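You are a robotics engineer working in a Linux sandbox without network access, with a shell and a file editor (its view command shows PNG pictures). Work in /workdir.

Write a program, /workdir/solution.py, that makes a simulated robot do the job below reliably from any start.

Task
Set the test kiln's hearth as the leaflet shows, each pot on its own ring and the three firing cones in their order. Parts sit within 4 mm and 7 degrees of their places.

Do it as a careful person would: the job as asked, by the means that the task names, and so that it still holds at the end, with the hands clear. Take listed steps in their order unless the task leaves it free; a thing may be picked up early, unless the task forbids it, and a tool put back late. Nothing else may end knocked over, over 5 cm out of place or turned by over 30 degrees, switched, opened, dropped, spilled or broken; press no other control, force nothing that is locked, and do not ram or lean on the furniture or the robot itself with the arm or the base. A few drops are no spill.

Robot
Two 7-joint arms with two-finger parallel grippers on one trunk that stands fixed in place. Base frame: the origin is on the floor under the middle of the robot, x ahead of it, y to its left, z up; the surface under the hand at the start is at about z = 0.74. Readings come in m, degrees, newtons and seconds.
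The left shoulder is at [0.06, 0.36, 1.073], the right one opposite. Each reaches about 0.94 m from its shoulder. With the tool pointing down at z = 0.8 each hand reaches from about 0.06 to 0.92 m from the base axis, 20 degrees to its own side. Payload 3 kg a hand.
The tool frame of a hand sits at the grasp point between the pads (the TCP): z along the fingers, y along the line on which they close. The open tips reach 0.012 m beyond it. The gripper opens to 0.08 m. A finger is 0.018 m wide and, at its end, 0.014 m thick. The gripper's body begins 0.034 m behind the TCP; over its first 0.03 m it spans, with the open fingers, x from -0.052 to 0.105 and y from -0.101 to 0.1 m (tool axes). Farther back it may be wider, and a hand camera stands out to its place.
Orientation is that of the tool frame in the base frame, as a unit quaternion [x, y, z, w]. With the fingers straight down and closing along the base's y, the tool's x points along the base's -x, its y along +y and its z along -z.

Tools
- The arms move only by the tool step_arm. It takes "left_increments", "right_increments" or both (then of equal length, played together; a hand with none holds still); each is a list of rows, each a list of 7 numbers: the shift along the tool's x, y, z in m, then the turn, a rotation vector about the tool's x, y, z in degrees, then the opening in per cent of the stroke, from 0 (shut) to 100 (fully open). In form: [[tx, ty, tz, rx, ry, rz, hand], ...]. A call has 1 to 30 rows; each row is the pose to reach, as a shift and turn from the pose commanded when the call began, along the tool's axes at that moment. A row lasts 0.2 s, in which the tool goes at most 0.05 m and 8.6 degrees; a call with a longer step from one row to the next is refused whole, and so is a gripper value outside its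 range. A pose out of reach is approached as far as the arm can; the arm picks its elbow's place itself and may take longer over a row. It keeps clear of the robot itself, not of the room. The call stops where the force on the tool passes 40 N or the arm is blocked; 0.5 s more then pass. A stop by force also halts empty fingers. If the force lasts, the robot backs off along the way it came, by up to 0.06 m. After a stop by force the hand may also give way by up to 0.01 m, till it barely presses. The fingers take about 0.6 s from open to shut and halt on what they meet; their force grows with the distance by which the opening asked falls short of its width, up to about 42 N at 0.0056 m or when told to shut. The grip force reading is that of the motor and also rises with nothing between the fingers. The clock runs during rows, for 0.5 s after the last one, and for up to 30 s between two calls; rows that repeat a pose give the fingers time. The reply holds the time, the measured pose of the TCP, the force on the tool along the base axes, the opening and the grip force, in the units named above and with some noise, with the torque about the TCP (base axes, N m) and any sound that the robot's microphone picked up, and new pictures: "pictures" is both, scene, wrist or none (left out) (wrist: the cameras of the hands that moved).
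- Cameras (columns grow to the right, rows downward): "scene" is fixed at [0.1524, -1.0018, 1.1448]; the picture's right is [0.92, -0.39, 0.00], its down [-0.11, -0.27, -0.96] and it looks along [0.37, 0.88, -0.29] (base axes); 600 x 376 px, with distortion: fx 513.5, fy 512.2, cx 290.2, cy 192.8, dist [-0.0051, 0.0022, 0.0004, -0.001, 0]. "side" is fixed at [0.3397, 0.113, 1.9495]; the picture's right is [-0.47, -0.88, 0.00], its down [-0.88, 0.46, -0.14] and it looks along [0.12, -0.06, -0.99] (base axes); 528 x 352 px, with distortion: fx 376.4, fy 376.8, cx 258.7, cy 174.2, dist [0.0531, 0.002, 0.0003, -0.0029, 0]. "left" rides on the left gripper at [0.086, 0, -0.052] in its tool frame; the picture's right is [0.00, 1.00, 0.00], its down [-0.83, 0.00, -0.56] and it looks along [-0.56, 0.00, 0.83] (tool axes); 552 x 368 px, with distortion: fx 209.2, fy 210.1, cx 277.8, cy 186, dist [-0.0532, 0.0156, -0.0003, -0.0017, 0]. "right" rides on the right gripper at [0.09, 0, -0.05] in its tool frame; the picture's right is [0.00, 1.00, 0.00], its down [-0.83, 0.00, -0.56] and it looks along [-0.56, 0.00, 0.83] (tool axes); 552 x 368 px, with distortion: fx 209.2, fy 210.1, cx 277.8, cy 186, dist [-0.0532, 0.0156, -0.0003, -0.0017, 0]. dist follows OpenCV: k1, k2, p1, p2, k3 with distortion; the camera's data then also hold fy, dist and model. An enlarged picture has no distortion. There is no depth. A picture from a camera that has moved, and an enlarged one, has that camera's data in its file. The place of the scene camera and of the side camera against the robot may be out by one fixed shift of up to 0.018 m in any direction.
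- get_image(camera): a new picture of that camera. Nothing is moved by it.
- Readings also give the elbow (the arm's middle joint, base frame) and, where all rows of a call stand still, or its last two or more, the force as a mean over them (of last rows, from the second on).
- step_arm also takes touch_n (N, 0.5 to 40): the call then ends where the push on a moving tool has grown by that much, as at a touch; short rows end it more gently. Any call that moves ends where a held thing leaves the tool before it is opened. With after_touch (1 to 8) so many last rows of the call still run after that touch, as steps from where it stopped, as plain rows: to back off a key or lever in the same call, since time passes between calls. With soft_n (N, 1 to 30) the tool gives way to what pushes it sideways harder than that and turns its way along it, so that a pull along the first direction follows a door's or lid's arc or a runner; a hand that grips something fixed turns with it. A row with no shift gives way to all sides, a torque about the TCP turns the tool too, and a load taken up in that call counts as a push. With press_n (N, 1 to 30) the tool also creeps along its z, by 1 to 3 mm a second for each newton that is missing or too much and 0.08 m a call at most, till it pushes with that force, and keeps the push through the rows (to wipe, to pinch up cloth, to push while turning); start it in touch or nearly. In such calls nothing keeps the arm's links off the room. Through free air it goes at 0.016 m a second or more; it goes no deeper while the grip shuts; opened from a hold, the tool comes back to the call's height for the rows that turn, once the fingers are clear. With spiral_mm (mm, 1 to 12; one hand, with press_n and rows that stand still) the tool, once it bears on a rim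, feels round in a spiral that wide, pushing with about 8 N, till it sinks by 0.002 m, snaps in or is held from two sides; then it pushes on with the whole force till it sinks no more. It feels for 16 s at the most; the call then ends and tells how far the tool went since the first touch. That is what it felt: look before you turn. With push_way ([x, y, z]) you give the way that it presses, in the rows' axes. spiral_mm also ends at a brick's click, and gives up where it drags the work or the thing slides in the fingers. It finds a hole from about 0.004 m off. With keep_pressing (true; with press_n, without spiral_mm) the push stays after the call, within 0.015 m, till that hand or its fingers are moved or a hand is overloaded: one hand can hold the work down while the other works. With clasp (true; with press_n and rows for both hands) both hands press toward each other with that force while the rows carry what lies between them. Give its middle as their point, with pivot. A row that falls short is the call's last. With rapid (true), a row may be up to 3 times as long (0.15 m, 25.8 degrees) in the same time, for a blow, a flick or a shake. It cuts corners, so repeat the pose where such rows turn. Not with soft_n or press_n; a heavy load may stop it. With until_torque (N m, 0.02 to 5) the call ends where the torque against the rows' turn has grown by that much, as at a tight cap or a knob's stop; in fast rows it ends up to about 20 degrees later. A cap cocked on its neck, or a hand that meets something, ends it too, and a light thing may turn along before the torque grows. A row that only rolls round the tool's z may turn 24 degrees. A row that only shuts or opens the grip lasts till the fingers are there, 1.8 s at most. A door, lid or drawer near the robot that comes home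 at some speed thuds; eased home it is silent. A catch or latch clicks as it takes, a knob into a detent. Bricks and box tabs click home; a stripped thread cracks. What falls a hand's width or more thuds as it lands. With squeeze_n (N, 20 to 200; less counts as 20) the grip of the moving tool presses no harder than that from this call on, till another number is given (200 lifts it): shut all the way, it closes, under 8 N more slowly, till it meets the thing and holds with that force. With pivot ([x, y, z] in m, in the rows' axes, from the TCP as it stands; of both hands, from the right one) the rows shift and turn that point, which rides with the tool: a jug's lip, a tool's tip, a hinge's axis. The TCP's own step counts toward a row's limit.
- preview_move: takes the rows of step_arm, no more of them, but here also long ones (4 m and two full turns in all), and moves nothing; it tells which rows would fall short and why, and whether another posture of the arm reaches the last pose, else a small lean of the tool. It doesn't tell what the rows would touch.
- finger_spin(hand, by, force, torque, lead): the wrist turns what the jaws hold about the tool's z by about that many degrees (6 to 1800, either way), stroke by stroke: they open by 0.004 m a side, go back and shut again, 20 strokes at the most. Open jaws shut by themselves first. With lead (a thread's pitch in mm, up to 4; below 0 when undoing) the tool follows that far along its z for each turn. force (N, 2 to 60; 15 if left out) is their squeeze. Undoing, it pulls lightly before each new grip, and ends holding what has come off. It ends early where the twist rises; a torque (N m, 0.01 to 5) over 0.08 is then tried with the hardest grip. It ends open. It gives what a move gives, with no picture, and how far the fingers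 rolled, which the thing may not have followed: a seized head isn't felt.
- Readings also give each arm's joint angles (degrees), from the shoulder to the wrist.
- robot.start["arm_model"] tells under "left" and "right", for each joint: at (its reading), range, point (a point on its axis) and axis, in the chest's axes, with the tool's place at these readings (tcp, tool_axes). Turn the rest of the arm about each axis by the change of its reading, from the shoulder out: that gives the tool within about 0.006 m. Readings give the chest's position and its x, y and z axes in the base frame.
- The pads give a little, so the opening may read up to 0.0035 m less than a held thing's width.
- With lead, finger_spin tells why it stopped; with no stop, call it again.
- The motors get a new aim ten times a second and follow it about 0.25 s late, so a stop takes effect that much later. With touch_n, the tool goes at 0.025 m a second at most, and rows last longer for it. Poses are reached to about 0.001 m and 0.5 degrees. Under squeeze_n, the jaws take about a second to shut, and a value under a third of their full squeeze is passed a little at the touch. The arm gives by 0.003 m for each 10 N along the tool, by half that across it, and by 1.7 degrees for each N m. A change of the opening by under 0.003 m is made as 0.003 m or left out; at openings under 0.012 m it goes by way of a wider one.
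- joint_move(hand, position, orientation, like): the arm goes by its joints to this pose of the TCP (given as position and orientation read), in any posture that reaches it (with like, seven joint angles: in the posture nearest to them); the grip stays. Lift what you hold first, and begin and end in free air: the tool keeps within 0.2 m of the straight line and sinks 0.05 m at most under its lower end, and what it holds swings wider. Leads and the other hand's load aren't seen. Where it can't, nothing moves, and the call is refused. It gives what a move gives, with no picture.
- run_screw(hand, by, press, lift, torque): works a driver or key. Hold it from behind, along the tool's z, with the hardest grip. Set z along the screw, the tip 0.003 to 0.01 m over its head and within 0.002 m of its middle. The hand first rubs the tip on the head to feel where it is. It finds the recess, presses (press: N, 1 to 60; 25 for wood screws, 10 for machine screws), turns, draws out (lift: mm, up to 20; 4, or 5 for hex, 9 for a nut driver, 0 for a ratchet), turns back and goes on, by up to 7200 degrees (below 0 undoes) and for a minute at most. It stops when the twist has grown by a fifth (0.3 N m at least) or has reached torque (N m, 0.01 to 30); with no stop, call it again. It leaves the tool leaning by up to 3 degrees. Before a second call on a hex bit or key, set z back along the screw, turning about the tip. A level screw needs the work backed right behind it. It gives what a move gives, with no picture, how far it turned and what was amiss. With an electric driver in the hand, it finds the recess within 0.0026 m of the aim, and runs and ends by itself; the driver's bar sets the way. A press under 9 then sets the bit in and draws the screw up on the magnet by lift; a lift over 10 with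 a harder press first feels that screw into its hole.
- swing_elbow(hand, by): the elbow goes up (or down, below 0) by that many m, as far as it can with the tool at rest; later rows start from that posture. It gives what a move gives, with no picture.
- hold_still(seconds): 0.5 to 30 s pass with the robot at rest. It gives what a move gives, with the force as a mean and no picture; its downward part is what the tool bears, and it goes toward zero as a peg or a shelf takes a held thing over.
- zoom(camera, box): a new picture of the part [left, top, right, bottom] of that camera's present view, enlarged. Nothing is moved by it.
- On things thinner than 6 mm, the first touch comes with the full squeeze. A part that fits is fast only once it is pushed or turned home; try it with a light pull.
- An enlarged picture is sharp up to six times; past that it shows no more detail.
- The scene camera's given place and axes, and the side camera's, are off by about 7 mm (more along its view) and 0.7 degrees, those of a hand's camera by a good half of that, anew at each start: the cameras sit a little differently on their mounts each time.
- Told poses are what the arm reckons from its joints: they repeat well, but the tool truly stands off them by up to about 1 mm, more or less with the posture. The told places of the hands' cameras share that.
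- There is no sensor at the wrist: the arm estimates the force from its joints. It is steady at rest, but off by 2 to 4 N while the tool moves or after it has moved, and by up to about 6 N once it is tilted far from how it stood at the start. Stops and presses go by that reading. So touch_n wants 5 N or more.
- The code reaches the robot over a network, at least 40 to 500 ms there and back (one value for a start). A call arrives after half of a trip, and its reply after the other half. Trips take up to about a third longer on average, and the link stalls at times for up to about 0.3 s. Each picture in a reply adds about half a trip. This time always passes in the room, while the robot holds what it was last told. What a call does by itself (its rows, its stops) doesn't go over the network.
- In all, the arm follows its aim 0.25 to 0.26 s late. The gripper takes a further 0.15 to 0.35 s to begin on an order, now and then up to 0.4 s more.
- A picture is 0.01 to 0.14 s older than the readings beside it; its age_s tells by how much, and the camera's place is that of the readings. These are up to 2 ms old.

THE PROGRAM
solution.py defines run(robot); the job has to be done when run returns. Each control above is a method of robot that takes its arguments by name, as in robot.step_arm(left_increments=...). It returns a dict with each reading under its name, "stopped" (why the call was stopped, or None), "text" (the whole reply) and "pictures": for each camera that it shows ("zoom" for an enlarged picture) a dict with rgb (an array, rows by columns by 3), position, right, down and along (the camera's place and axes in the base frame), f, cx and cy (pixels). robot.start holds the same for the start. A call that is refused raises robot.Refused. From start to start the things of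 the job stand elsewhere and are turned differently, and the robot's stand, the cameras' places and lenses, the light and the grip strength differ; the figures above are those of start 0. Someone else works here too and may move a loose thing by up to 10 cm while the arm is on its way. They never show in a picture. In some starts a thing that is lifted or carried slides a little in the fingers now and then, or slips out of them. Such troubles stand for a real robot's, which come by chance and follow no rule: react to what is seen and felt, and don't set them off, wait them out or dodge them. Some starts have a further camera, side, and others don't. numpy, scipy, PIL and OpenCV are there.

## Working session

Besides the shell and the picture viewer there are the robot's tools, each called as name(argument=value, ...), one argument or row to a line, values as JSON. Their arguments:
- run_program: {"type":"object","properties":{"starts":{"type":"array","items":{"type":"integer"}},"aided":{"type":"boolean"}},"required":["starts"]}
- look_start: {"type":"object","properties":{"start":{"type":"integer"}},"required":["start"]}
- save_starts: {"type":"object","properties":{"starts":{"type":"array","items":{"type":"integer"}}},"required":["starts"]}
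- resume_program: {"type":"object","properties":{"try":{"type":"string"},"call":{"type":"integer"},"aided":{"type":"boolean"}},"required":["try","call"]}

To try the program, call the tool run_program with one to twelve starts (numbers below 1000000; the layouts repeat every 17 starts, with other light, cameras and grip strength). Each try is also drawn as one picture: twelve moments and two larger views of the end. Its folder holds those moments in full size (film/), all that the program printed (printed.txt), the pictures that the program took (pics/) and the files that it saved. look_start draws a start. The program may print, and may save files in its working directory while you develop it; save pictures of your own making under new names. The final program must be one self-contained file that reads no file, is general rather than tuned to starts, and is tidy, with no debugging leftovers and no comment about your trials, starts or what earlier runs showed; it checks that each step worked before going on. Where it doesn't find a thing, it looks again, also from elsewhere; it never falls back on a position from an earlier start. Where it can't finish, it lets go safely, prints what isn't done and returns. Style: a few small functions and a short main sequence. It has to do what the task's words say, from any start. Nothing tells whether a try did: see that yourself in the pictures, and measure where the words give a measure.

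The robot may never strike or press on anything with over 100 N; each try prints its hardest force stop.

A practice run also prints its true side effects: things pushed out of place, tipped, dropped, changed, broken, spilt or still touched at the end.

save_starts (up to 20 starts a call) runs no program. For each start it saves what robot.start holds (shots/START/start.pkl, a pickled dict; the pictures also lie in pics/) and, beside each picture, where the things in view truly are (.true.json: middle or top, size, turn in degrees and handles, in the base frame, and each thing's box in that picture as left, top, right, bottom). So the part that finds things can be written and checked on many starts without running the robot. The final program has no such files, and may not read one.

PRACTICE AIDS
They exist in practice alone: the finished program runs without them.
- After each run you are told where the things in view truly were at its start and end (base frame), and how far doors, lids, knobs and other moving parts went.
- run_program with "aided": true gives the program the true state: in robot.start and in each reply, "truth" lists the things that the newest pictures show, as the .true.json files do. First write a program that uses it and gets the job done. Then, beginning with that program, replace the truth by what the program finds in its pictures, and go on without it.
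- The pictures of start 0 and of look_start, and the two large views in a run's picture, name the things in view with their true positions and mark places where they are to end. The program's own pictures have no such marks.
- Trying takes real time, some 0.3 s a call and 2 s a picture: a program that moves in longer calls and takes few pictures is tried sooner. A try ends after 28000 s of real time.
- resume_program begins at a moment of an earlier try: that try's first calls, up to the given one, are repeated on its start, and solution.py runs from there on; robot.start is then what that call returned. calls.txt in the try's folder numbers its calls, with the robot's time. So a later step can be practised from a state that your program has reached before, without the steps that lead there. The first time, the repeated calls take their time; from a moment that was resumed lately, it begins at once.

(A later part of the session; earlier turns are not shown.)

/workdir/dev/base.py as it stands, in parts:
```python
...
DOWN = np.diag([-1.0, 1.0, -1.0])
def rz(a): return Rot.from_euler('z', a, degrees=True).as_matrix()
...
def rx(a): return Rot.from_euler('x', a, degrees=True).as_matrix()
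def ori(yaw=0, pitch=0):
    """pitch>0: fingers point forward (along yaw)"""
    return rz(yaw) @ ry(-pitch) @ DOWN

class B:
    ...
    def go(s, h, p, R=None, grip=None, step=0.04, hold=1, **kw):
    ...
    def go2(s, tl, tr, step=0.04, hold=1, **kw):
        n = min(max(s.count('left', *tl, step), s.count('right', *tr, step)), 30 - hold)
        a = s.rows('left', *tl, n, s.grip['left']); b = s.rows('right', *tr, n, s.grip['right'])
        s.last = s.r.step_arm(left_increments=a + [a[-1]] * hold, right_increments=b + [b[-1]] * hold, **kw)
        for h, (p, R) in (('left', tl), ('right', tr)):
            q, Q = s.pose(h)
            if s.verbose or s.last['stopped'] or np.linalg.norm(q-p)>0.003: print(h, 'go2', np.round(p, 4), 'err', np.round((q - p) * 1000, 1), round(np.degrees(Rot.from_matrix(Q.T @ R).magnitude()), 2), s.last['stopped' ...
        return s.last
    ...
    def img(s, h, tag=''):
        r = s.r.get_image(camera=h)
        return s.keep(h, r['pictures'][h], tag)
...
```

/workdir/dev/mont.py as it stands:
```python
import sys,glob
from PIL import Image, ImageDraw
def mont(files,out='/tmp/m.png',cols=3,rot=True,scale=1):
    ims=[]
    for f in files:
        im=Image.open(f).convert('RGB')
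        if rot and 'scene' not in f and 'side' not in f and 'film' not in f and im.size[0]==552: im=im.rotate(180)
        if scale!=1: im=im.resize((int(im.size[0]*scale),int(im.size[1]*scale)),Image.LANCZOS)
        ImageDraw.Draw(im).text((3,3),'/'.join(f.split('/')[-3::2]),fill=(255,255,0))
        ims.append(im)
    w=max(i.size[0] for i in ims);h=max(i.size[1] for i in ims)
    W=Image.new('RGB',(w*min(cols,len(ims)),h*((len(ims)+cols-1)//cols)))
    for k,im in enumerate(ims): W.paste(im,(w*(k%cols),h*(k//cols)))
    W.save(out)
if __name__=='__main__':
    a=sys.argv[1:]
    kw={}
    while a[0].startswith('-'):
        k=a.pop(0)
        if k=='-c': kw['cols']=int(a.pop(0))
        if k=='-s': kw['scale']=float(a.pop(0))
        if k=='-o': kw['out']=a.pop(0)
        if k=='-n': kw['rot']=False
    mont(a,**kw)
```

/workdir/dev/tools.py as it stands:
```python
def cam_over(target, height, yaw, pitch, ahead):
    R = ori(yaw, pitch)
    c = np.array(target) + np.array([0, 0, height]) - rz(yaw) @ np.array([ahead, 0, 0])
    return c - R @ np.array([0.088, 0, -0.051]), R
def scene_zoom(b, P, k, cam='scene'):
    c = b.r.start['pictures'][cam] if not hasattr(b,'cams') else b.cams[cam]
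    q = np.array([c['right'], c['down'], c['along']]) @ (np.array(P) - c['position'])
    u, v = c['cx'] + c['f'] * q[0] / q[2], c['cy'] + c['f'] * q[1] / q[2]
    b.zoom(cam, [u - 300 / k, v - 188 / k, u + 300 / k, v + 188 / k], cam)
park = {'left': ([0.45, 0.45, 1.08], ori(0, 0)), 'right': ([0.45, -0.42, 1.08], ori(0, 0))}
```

```bash
cd /workdir; d=$(ls -d runs/* | tail -1); cut -c1-700 $d/printed.txt | head -12; python3 dev/mont.py -n -c 4 -s 0.8 $(ls $d/pics/*.png | grep -v 000_ | head -20)
```

```text
left go2 [0.57 0.4  1.  ] err [0.  0.2 0.2] 0.16 None [1.1, 0.2, -0.1] [-0.2, -1.2, -4.3, 131.2, -0.1, 49.9, -4.3]
right go2 [ 0.5  -0.12  1.02] err [0.3 0.3 0.1] 0.28 None [0.1, 0.1, -1.5] [19.6, -4.5, 8.9, 131.8, 0.8, 52.5, -7.2]
[[-1.   -0.04  0.04]
 [-0.05  0.71 -0.71]
 [ 0.   -0.71 -0.71]]
{'stopped': None, 'text': 'every row is in reach', 'every row is in reach': '', 'truth': [{'name': 'tall kiln prop', 'centre': [0.464, 0.43, 0.793], 'size': [0.03, 0.03, 0.107], 'yaw': 45.0, 'tilt': 0, 'foot_top_z': [0.74, 0.847]}, {'name': 'tall kiln prop', 'centre': [0.464, 0.054, 0.793], 'size': [0.03, 0.03, 0.107], 'yaw': -160.0, 'tilt': 0, 'foot_top_z': [0.74, 0.847]}, {'name': 'tall kiln prop', 'centre': [0.713, 0.093, 0.793], 'size': [0.03, 0.03, 0.107], 'yaw': -66.0, 'tilt': 0, 'foot_top_z': [0.74, 0.847]}, {'name': 'green bud bottle', 'centre': [0.749, -0.073, 0.778], 'size': [0.038, 0.038, 0.076], 'yaw': 137.0, 'tilt': 0, 'foot_top_z': [0.74, 0.816]}, {'name': 'black bud bottle', '
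{'stopped': None, 'text': 'left hand would fall short: row 2, 3 (row 2: the arm is stretched; short by 0.043 m and 4.0 degrees; no clear posture reaches the last pose from here)', 'left hand would fall short': 'row 2, 3 (row 2: the arm is stretched; short by 0.043 m and 4.0 degrees; no clear posture reaches the last pose from here)', 'truth': [{'name': 'tall kiln prop', 'centre': [0.464, 0.43, 0.793], 'size': [0.03, 0.03, 0.107], 'yaw': 45.0, 'tilt': 0, 'foot_top_z': [0.74, 0.847]}, {'name': 'tall kiln prop', 'centre': [0.464, 0.054, 0.793], 'size': [0.03, 0.03, 0.107], 'yaw': -160.0, 'tilt': 0, 'foot_top_z': [0.74, 0.847]}, {'name': 'tall kiln prop', 'centre': [0.713, 0.093, 0.793], 'size':
left go [0.5732 0.339  0.8706] err [-0.3 -0.3 -0.3] 0.2 None [0.1, -2.2, 4.5] 0.06 [-8.6, 19.2, -0.7, 128.3, 57.7, 56.4, -50.2]
left go [0.5715 0.3401 0.816 ] err [-0.4  0.1  0.6] 0.2 None [-0.1, -1.8, 3.1] 0.06 [-9.2, 26.4, 0.3, 126.6, 60.9, 53.3, -55.6]
left go [0.573  0.3119 0.7877] err [ 0.2 -0.1 -0.1] 0.33 None [0.0, -1.5, 3.7] 0.06 [-7.7, 30.4, 2.6, 125.6, 65.0, 49.4, -57.4]
left go [0.5731 0.3099 0.8118] err [-0.   0.4 -0.3] 0.28 None [-0.2, -2.3, 1.5] 0.0602 [-11.2, 29.2, 3.4, 125.3, 66.3, 57.1, -59.4]
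left go [0.5732 0.3086 0.8324] err [ 0.3 -0.1  0.1] 0.28 None [-0.3, -2.5, 1.0] 0.0602 [-14.0, 28.6, 4.0, 124.8, 67.4, 64.0, -59.9]
```

View /tmp/m.png

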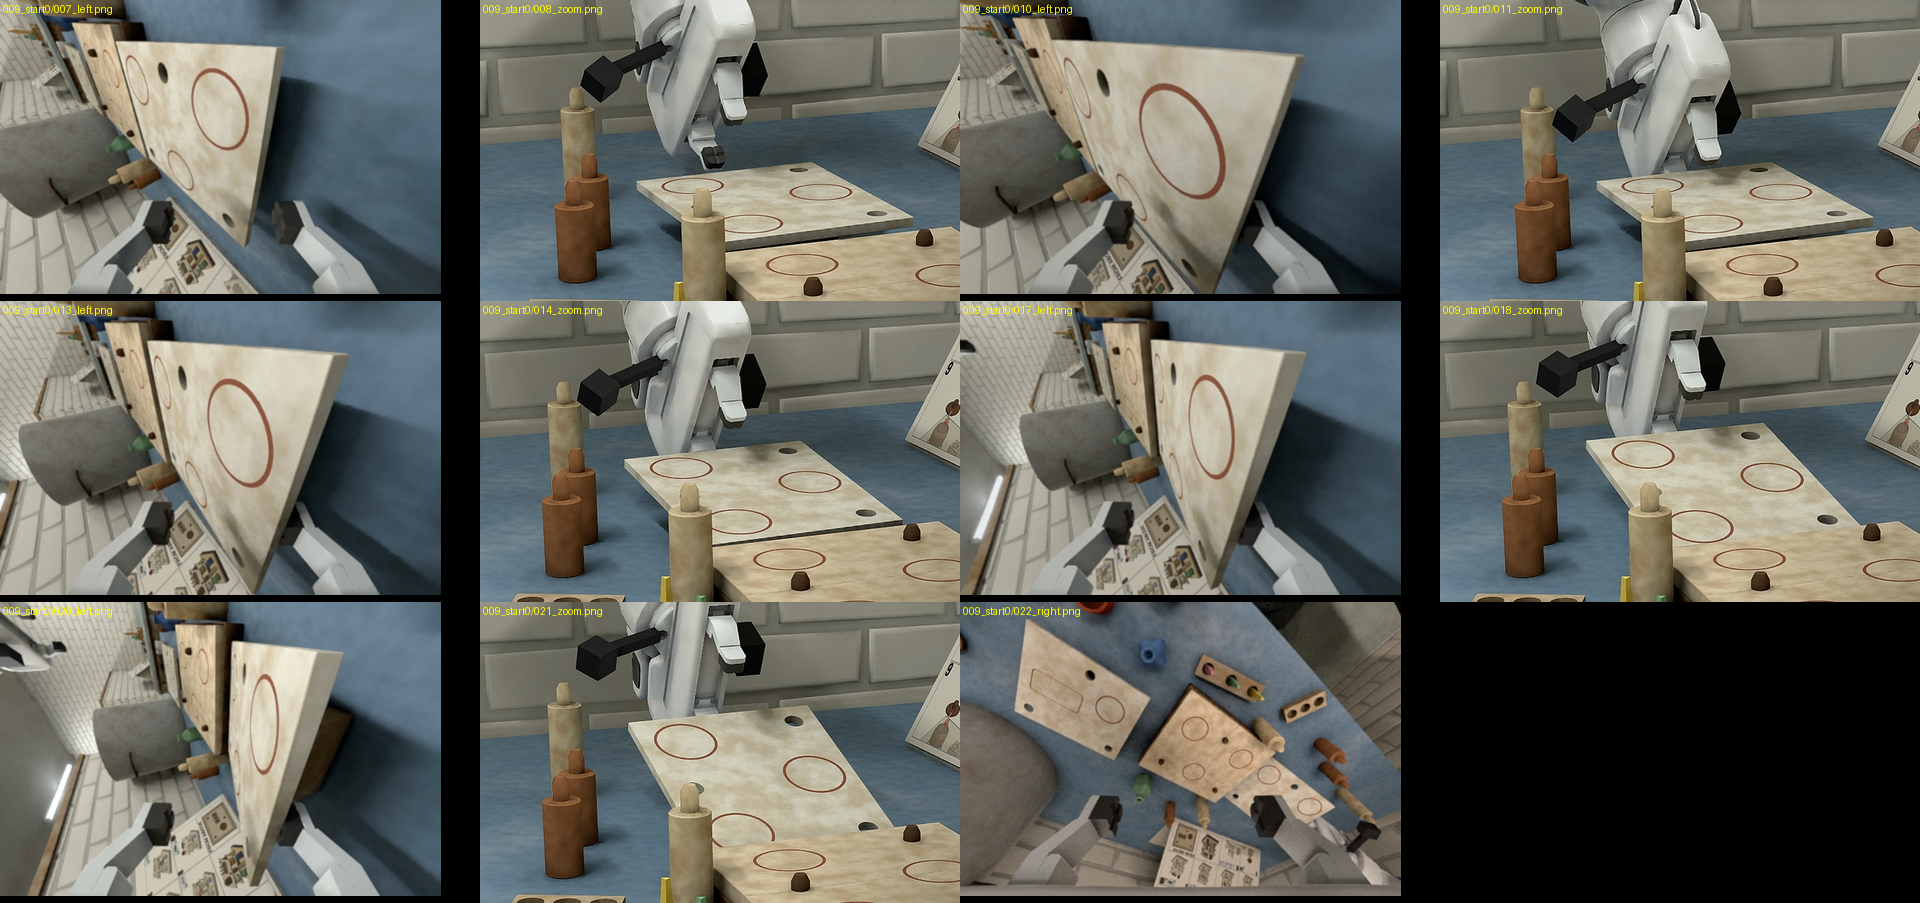

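```bash
cd /workdir; cat > dev/e1.py <<'E'
def run(robot):
    b = B(robot)
    b.go2(([0.64, 0.44, 1.0], ori(0, 0)), ([0.50, -0.12, 1.02], ori(35, 0)))
    for th in (50, 35, 20, 0):
        R = rx(-(90 - th)) @ DOWN
        z = 0.74 + 0.101 * np.cos(np.radians(th)) - 0.034 * np.sin(np.radians(th))
        b.go('left', [0.68, 0.42, z + 0.06], R, grip=20, step=0.02)
        b.go('left', [0.68, 0.42, z + 0.008], R, step=0.02)
        r = b.go('left', [0.68, 0.42, z - 0.015], R, step=0.002, touch_n=5)
        print(th, 'model', z, 'touch', r['left_position'], r['left_orientation'])
        b.go('left', [0.68, 0.42, z + 0.06], R, step=0.02)
    b.verbose = True
    S = rz(3); c = np.array([0.577, 0.236, 0.775]); edge = c + S @ [0, 0.1, 0]
    def pose(th, lift, bite, w=None, pivot=0.142):
        R = S @ rx(-(90 - th)) @ DOWN
        up = R[:, 1] * np.sign(R[2, 1])
        ph = np.radians(lift); d = np.radians(th - lift)
        if w is None: w = (bite + 0.008 * np.sin(d)) * np.tan(d) + 0.008 * np.cos(d)
        e = edge + S @ [0, -pivot * (1 - np.cos(ph)), pivot * np.sin(ph)]
        return e + up * w / 2 + R[:, 2] * (bite - 0.012), R
    p, R = pose(50, 0, 0.015)
    b.go('left', p + [0, 0.03, 0.12], R, grip=55)
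    b.go('left', p - 0.03 * R[:, 2], R, step=0.02)
    b.go('left', p, R, step=0.01)
    b.img('left')
    b.go('left', p, R, grip=0, hold=5)
    b.img('left')
    for th, lift in ((41, 8), (32, 16), (23, 23)):
        r = b.go('left', *pose(th, lift, 0.018), step=0.005); print(r['left_finger_force'], r['left_moment'])
        b.img('left')
    p, R = pose(0, 0, 0.018)
    r = b.go('left', p + [0, 0, 0.12], R, step=0.005); print(r['left_finger_force'], r['left_moment'])
    b.img('left'); scene_zoom(b, [0.57, 0.27, 0.85], 3)
    r = robot.hold_still(seconds=5); print(r['left_force'], r['left_moment'], [t for t in r['truth'] if 'three' in t['name']])
    b.img('left')
    b.img('right')
E
cat dev/base.py dev/tools.py dev/e1.py > solution.py
```

```text
(no output)
```

run_program(
  starts=[0],
  aided=true,
)

```text
start 0: the program ran to its end; ended at 50 s after 35 calls; force stops 0; side effects: none; picture: runs/010_start0/film.png
truly, at the start (base frame, m): tall kiln prop middle [0.464, 0.43, 0.793], turned 45.0 degrees; tall kiln prop middle [0.464, 0.054, 0.793], turned -160.0 degrees; tall kiln prop middle [0.713, 0.093, 0.793], turned -66.0 degrees; green bud bottle middle [0.749, -0.073, 0.778], turned 137.0 degrees; black bud bottle middle [0.384, -0.342, 0.778], turned 93.0 degrees; blue bud bottle middle [0.475, -0.197, 0.778], turned 37.0 degrees; three-ring kiln shelf middle [0.577, 0.236, 0.779], turned -87.0 degrees; short kiln prop middle [0.799, 0.042, 0.779], turned -106.0 degrees; short kiln prop middle [0.441, 0.294, 0.779], turned 46.0 degrees; short kiln prop middle [0.41, 0.216, 0.779], turned -105.0 degrees; white sake cup middle [0.565, -0.507, 0.763], turned 172.0 degrees; red sake cup middle [0.457, -0.3, 0.763], turned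 154.0 degrees; yellow sake cup middle [0.383, -0.22, 0.763], turned 3.0 degrees; top kiln shelf middle [0.62, -0.265, 0.779], turned -90.0 degrees; brown salt jar middle [0.484, -0.407, 0.759], turned 88.0 degrees; salt jar lid middle [0.651, -0.493, 0.753], turned 178.0 degrees
truly, at the end (base frame, m): tall kiln prop middle [0.464, 0.43, 0.793], turned 45.0 degrees; tall kiln prop middle [0.464, 0.054, 0.793], turned -160.0 degrees; tall kiln prop middle [0.713, 0.093, 0.793], turned -66.0 degrees; green bud bottle middle [0.749, -0.073, 0.778], turned 137.0 degrees; black bud bottle middle [0.384, -0.342, 0.778], turned 93.0 degrees; blue bud bottle middle [0.475, -0.197, 0.778], turned 37.0 degrees; three-ring kiln shelf middle [0.585, 0.22, 0.779], turned -91.0 degrees; short kiln prop middle [0.799, 0.042, 0.779], turned -106.0 degrees; short kiln prop middle [0.441, 0.294, 0.779], turned 46.0 degrees; short kiln prop middle [0.41, 0.216, 0.779], turned -105.0 degrees; white sake cup middle [0.565, -0.507, 0.763], turned 172.0 degrees; red sake cup middle [0.457, -0.3, 0.763], turned 154.0 degrees; yellow sake cup middle [0.383, -0.22, 0.763], turned 3.0 degrees; top kiln shelf middle [0.62, -0.265, 0.779], turned -90.0 degrees; brown salt jar middle [0.484, -0.407, 0.759], turned 88.0 degrees; salt jar lid middle [0.651, -0.493, 0.753], turned 178.0 degrees
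9.2] 0.35 stopped in row 10 (left hand): the force on the tool changed by as much as was asked; the commanded pose now lies on the row's line, as far along as the tool got [-0.5, -3.2, 5.3] 0.0161 [-26.8, 48.9, 10.1, 93.3, 47.1, 69.0, -48.6]
35 model 0.8032327576372525 touch [0.6806, 0.4203, 0.7974] [-0.001, 0.888, -0.459, 0.0]
left go [0.68   0.42   0.8083] err [-0.3 -0.3 11. ] 0.4 stopped in row 9 (left hand): the force on the tool changed by as much as was asked; the commanded pose now lies on the row's line, as far along as the tool got [1.4, -3.0, 5.9] 0.0161 [-32.4, 53.5, 13.4, 88.1, 51.6, 81.6, -50.1]
20 model 0.823280269826304 touch [0.6797, 0.4197, 0.8193] [-0.001, 0.821, -0.571, 0.001]
left go [0.68  0.42  0.826] err [-0.1  0.6 14. ] 0.32 stopped in row 7 (left hand): the force on the tool changed by as much as was asked; the commanded pose now lies on the row's line, as far along as the tool got [-0.6, -4.4, 3.7] 0.0161 [-38.2, 62.8, 18.0, 79.8, 57.1, 96.8, -49.3]
0 model 0.841 touch [0.6799, 0.4206, 0.84] [0.0, 0.709, -0.705, 0.0]
left go [0.5725 0.3523 0.9024] err [ 0.  -0.4  0.1] 0.45 None [-0.1, -2.5, 3.1] 0.0442 [-24.3, 14.2, 15.3, 130.1, 47.6, 52.3, -41.9]
left go [0.5715 0.3416 0.8054] err [ 0.5 -0.7 -0.8] 0.32 None [0.9, -2.3, 2.5] 0.0442 [-23.1, 27.8, 16.2, 127.9, 52.3, 42.8, -50.0]
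left go [0.5725 0.3223 0.7824] err [-0.7 -0.1 -0.1] 0.28 None [0.6, -1.7, 3.2] 0.0442 [-21.7, 31.0, 17.4, 127.4, 54.4, 39.2, -51.3]
left go [0.5725 0.3223 0.7824] err [0.8 4.  3.6] 1.02 None [-0.8, 3.0, 11.3] 0.0185 [-22.5, 31.0, 17.3, 126.7, 54.0, 41.0, -51.7]
left go [0.5724 0.323  0.7988] err [-0.6 -2.6 -2.1] 0.22 None [1.3, 1.5, 5.3] 0.0134 [-26.5, 31.6, 19.1, 126.1, 57.7, 47.5, -55.6]
41.5 [-0.06, -0.07, 0.05]
left go [0.5725 0.3217 0.8167] err [-0.1 -0.7 -0.9] 0.5 None [1.1, -0.9, 3.3] 0.0098 [-30.6, 32.3, 20.1, 124.5, 59.4, 56.4, -57.9]
42.0 [0.13, -0.06, -0.12]
left go [0.5727 0.3175 0.8318] err [-0.  -1.  -0.3] 0.21 None [0.6, -3.5, 2.0] 0.0077 [-34.2, 34.3, 21.4, 122.9, 61.6, 64.7, -60.1]
42.1 [0.35, -0.11, 0.1]
left go [0.5721 0.3299 0.899 ] err [  0.7  -2.9 -15.5] 5.35 stopped in row 11 (left hand): the held thing left the tool; the commanded pose is now the measured one [1.5, -4.4, 1.7] 0.0 [-41.3, 36.6, 23.3, 120.0, 64.2, 81.9, -61.3]
32.4 [0.22, -0.09, 0.03]
[1.1, -4.2, 1.7] [0.16, -0.1, 0.05] [{'name': 'three-ring kiln shelf', 'centre': [0.585, 0.22, 0.779], 'size': [0.2, 0.164, 0.008], 'yaw': -91.0, 'tilt': 0, 'foot_top_z': [0.775, 0.783]}]
```

```bash
cd /workdir; d=$(ls -d runs/* | tail -1); cut -c1-300 $d/printed.txt | head -10; python3 dev/mont.py -n -c 3 -s 0.9 $(ls $d/pics/*.png | grep -v 000_ | head -20)
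```

```text
left go [0.68   0.42   0.7639] err [ 0.9 -0.2  9.3] 0.41 stopped in row 10 (left hand): the force on the tool changed by as much as was asked; the commanded pose now lies on the row's line, as far along as the tool got [0.4, -2.4, 4.9] 0.0161 [-19.9, 46.0, 6.6, 98.1, 41.6, 55.8, -44.8]
50 model 0.7788760375122953 touch [0.6809, 0.4198, 0.7732] [-0.001, 0.941, -0.339, -0.001]
left go [0.68   0.42   0.7882] err [0.6 0.3 9.2] 0.35 stopped in row 10 (left hand): the force on the tool changed by as much as was asked; the commanded pose now lies on the row's line, as far along as the tool got [-0.5, -3.2, 5.3] 0.0161 [-26.8, 48.9, 10.1, 93.3, 47.1, 69.0, -48.6]
35 model 0.8032327576372525 touch [0.6806, 0.4203, 0.7974] [-0.001, 0.888, -0.459, 0.0]
left go [0.68   0.42   0.8083] err [-0.3 -0.3 11. ] 0.4 stopped in row 9 (left hand): the force on the tool changed by as much as was asked; the commanded pose now lies on the row's line, as far along as the tool got [1.4, -3.0, 5.9] 0.0161 [-32.4, 53.5, 13.4, 88.1, 51.6, 81.6, -50.1]
20 model 0.823280269826304 touch [0.6797, 0.4197, 0.8193] [-0.001, 0.821, -0.571, 0.001]
left go [0.68  0.42  0.826] err [-0.1  0.6 14. ] 0.32 stopped in row 7 (left hand): the force on the tool changed by as much as was asked; the commanded pose now lies on the row's line, as far along as the tool got [-0.6, -4.4, 3.7] 0.0161 [-38.2, 62.8, 18.0, 79.8, 57.1, 96.8, -49.3]
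0 model 0.841 touch [0.6799, 0.4206, 0.84] [0.0, 0.709, -0.705, 0.0]
left go [0.5725 0.3523 0.9024] err [ 0.  -0.4  0.1] 0.45 None [-0.1, -2.5, 3.1] 0.0442 [-24.3, 14.2, 15.3, 130.1, 47.6, 52.3, -41.9]
left go [0.5715 0.3416 0.8054] err [ 0.5 -0.7 -0.8] 0.32 None [0.9, -2.3, 2.5] 0.0442 [-23.1, 27.8, 16.2, 127.9, 52.3, 42.8, -50.0]
```

View /tmp/m.png

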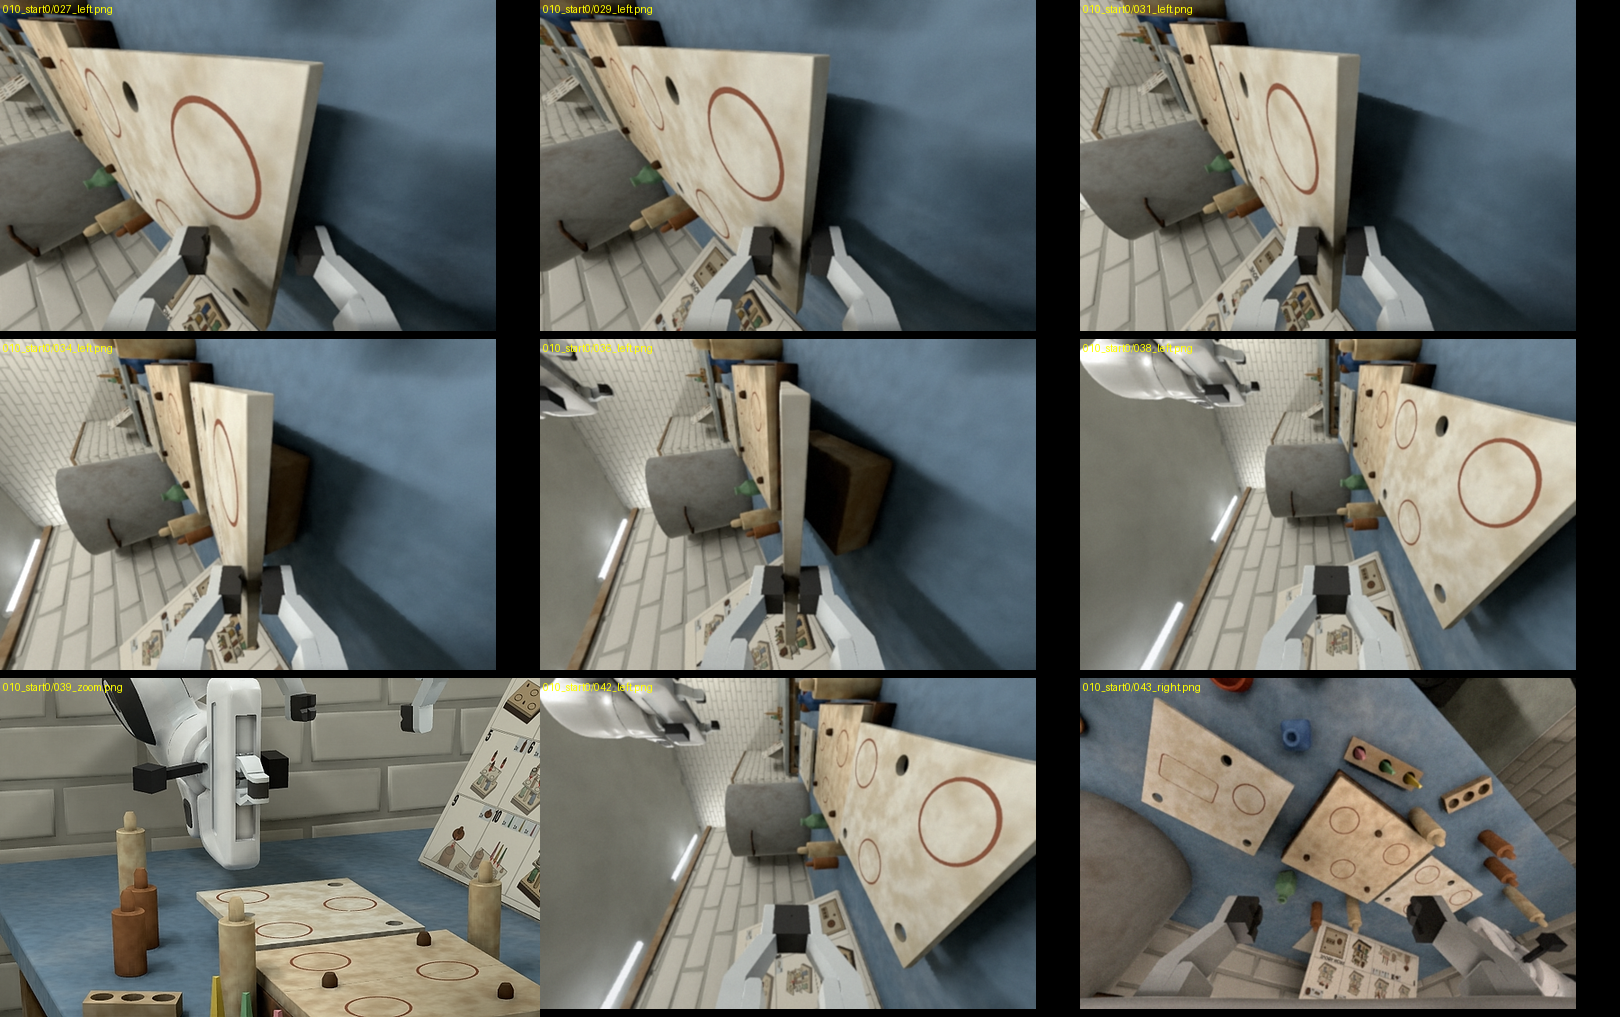

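```bash
cd /workdir; ls; ls dev; cat dev/base.py; cat dev/tools.py; cat dev/e1.py
```

```text
dev
pics
runs
shots
solution.py
start0
base.py
cal0.py
cal1.py
e1.py
meas.py
meas2.py
mont.py
ov.py
tools.py
vis0.py
import numpy as np, pickle, cv2
from scipy.spatial.transform import Rotation as Rot

DOWN = np.diag([-1.0, 1.0, -1.0])
def rz(a): return Rot.from_euler('z', a, degrees=True).as_matrix()
def ry(a): return Rot.from_euler('y', a, degrees=True).as_matrix()
def rx(a): return Rot.from_euler('x', a, degrees=True).as_matrix()
def ori(yaw=0, pitch=0):
    """pitch>0: fingers point forward (along yaw)"""
    return rz(yaw) @ ry(-pitch) @ DOWN

class B:
    def __init__(s, robot):
        s.r = robot; s.last = robot.start; s.grip = {'left': 100, 'right': 100}; s.log = []; s.verbose = False
    def pose(s, h):
        return np.array(s.last[h + '_position']), Rot.from_quat(s.last[h + '_orientation']).as_matrix()
    def rows(s, h, p, R, n, grip):
        p0, R0 = s.pose(h)
        d = R0.T @ (np.array(p) - p0); w = Rot.from_matrix(R0.T @ R).as_rotvec(degrees=True)
        return [[*map(float, d * k / n), *map(float, w * k / n), grip] for k in range(1, n + 1)]
    def count(s, h, p, R, step):
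        p0, R0 = s.pose(h)
        return int(max(1, np.ceil(np.linalg.norm(np.array(p) - p0) / step), np.ceil(np.degrees(Rot.from_matrix(R0.T @ R).magnitude()) / 8)))
    def go(s, h, p, R=None, grip=None, step=0.04, hold=1, **kw):
        if R is None: R = s.pose(h)[1]
        if grip is not None: s.grip[h] = grip
        n = min(s.count(h, p, R, step), 30 - hold)
        rows = s.rows(h, p, R, n, s.grip[h]); rows += [rows[-1]] * hold
        s.last = s.r.step_arm(**{h + '_increments': rows}, **kw)
        q, Q = s.pose(h)
        if s.verbose or s.last['stopped'] or np.linalg.norm(q-p)>0.003: print(h, 'go', np.round(p, 4), 'err', np.round((q - p) * 1000, 1), round(np.degrees(Rot.from_matrix(Q.T @ R).magnitude()), 2), s.last['stopped'], s.last[h + '_force'], s.last[h + '_opening'], s.last[h + '_joint angles'])
        return s.last
    def go2(s, tl, tr, step=0.04, hold=1, **kw):
        n = min(max(s.count('left', *tl, step), s.count('right', *tr, step)), 30 - hold)
        a = s.rows('left', *tl, n, s.grip['left']); b = s.rows('right', *tr, n, s.grip['right'])
        s.last = s.r.step_arm(left_increments=a + [a[-1]] * hold, right_increments=b + [b[-1]] * hold, **kw)
        for h, (p, R) in (('left', tl), ('right', tr)):
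            q, Q = s.pose(h)
            if s.verbose or s.last['stopped'] or np.linalg.norm(q-p)>0.003: print(h, 'go2', np.round(p, 4), 'err', np.round((q - p) * 1000, 1), round(np.degrees(Rot.from_matrix(Q.T @ R).magnitude()), 2), s.last['stopped'], s.last[h + '_force'], s.last[h + '_joint angles'])
        return s.last
    def keep(s, h, pic, tag):
        s.log.append(dict(tag=tag, hand=h, pose=s.pose(h) if h in ('left', 'right') else None, pic=pic))
        pickle.dump(s.log, open('log.pkl', 'wb'))
        return pic
    def img(s, h, tag=''):
        r = s.r.get_image(camera=h)
        return s.keep(h, r['pictures'][h], tag)
    def zoom(s, h, box, tag=''):
        r = s.r.zoom(camera=h, box=[int(v) for v in box])
        return s.keep(h, r['pictures']['zoom'], tag)
    def zoom_at(s, h, P, k, tag=''):
        p, R = s.pose(h)
        c = p + R @ np.array([0.086, 0, -0.052] if h == 'left' else [0.09, 0, -0.05])
        q = np.array([[0, 1, 0], [-.826, 0, -.563], [-.563, 0, .826]]) @ R.T @ (np.array(P) - c)
        u, v = 277.8 + 209.2 * q[0] / q[2], 186 + 210 * q[1] / q[2]
        w, hh = 276 / k, 184 / k
        u = np.clip(u, w, 552 - w); v = np.clip(v, hh, 368 - hh)
        return s.zoom(h, [u - w, v - hh, u + w, v + hh], tag)
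def cam_over(target, height, yaw, pitch, ahead):
    R = ori(yaw, pitch)
    c = np.array(target) + np.array([0, 0, height]) - rz(yaw) @ np.array([ahead, 0, 0])
    return c - R @ np.array([0.088, 0, -0.051]), R
def scene_zoom(b, P, k, cam='scene'):
    c = b.r.start['pictures'][cam] if not hasattr(b,'cams') else b.cams[cam]
    q = np.array([c['right'], c['down'], c['along']]) @ (np.array(P) - c['position'])
    u, v = c['cx'] + c['f'] * q[0] / q[2], c['cy'] + c['f'] * q[1] / q[2]
    b.zoom(cam, [u - 300 / k, v - 188 / k, u + 300 / k, v + 188 / k], cam)
park = {'left': ([0.45, 0.45, 1.08], ori(0, 0)), 'right': ([0.45, -0.42, 1.08], ori(0, 0))}
def run(robot):
    b = B(robot)
    b.go2(([0.64, 0.44, 1.0], ori(0, 0)), ([0.50, -0.12, 1.02], ori(35, 0)))
    for th in (50, 35, 20, 0):
        R = rx(-(90 - th)) @ DOWN
        z = 0.74 + 0.101 * np.cos(np.radians(th)) - 0.034 * np.sin(np.radians(th))
        b.go('left', [0.68, 0.42, z + 0.06], R, grip=20, step=0.02)
        b.go('left', [0.68, 0.42, z + 0.008], R, step=0.02)
        r = b.go('left', [0.68, 0.42, z - 0.015], R, step=0.002, touch_n=5)
        print(th, 'model', z, 'touch', r['left_position'], r['left_orientation'])
        b.go('left', [0.68, 0.42, z + 0.06], R, step=0.02)
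    b.verbose = True
    S = rz(3); c = np.array([0.577, 0.236, 0.775]); edge = c + S @ [0, 0.1, 0]
    def pose(th, lift, bite, w=None, pivot=0.142):
        R = S @ rx(-(90 - th)) @ DOWN
        up = R[:, 1] * np.sign(R[2, 1])
        ph = np.radians(lift); d = np.radians(th - lift)
        if w is None: w = (bite + 0.008 * np.sin(d)) * np.tan(d) + 0.008 * np.cos(d)
        e = edge + S @ [0, -pivot * (1 - np.cos(ph)), pivot * np.sin(ph)]
        return e + up * w / 2 + R[:, 2] * (bite - 0.012), R
    p, R = pose(50, 0, 0.015)
    b.go('left', p + [0, 0.03, 0.12], R, grip=55)
    b.go('left', p - 0.03 * R[:, 2], R, step=0.02)
    b.go('left', p, R, step=0.01)
    b.img('left')
    b.go('left', p, R, grip=0, hold=5)
    b.img('left')
    for th, lift in ((41, 8), (32, 16), (23, 23)):
        r = b.go('left', *pose(th, lift, 0.018), step=0.005); print(r['left_finger_force'], r['left_moment'])
        b.img('left')
    p, R = pose(0, 0, 0.018)
    r = b.go('left', p + [0, 0, 0.12], R, step=0.005); print(r['left_finger_force'], r['left_moment'])
    b.img('left'); scene_zoom(b, [0.57, 0.27, 0.85], 3)
    r = robot.hold_still(seconds=5); print(r['left_force'], r['left_moment'], [t for t in r['truth'] if 'three' in t['name']])
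    b.img('left')
    b.img('right')
```

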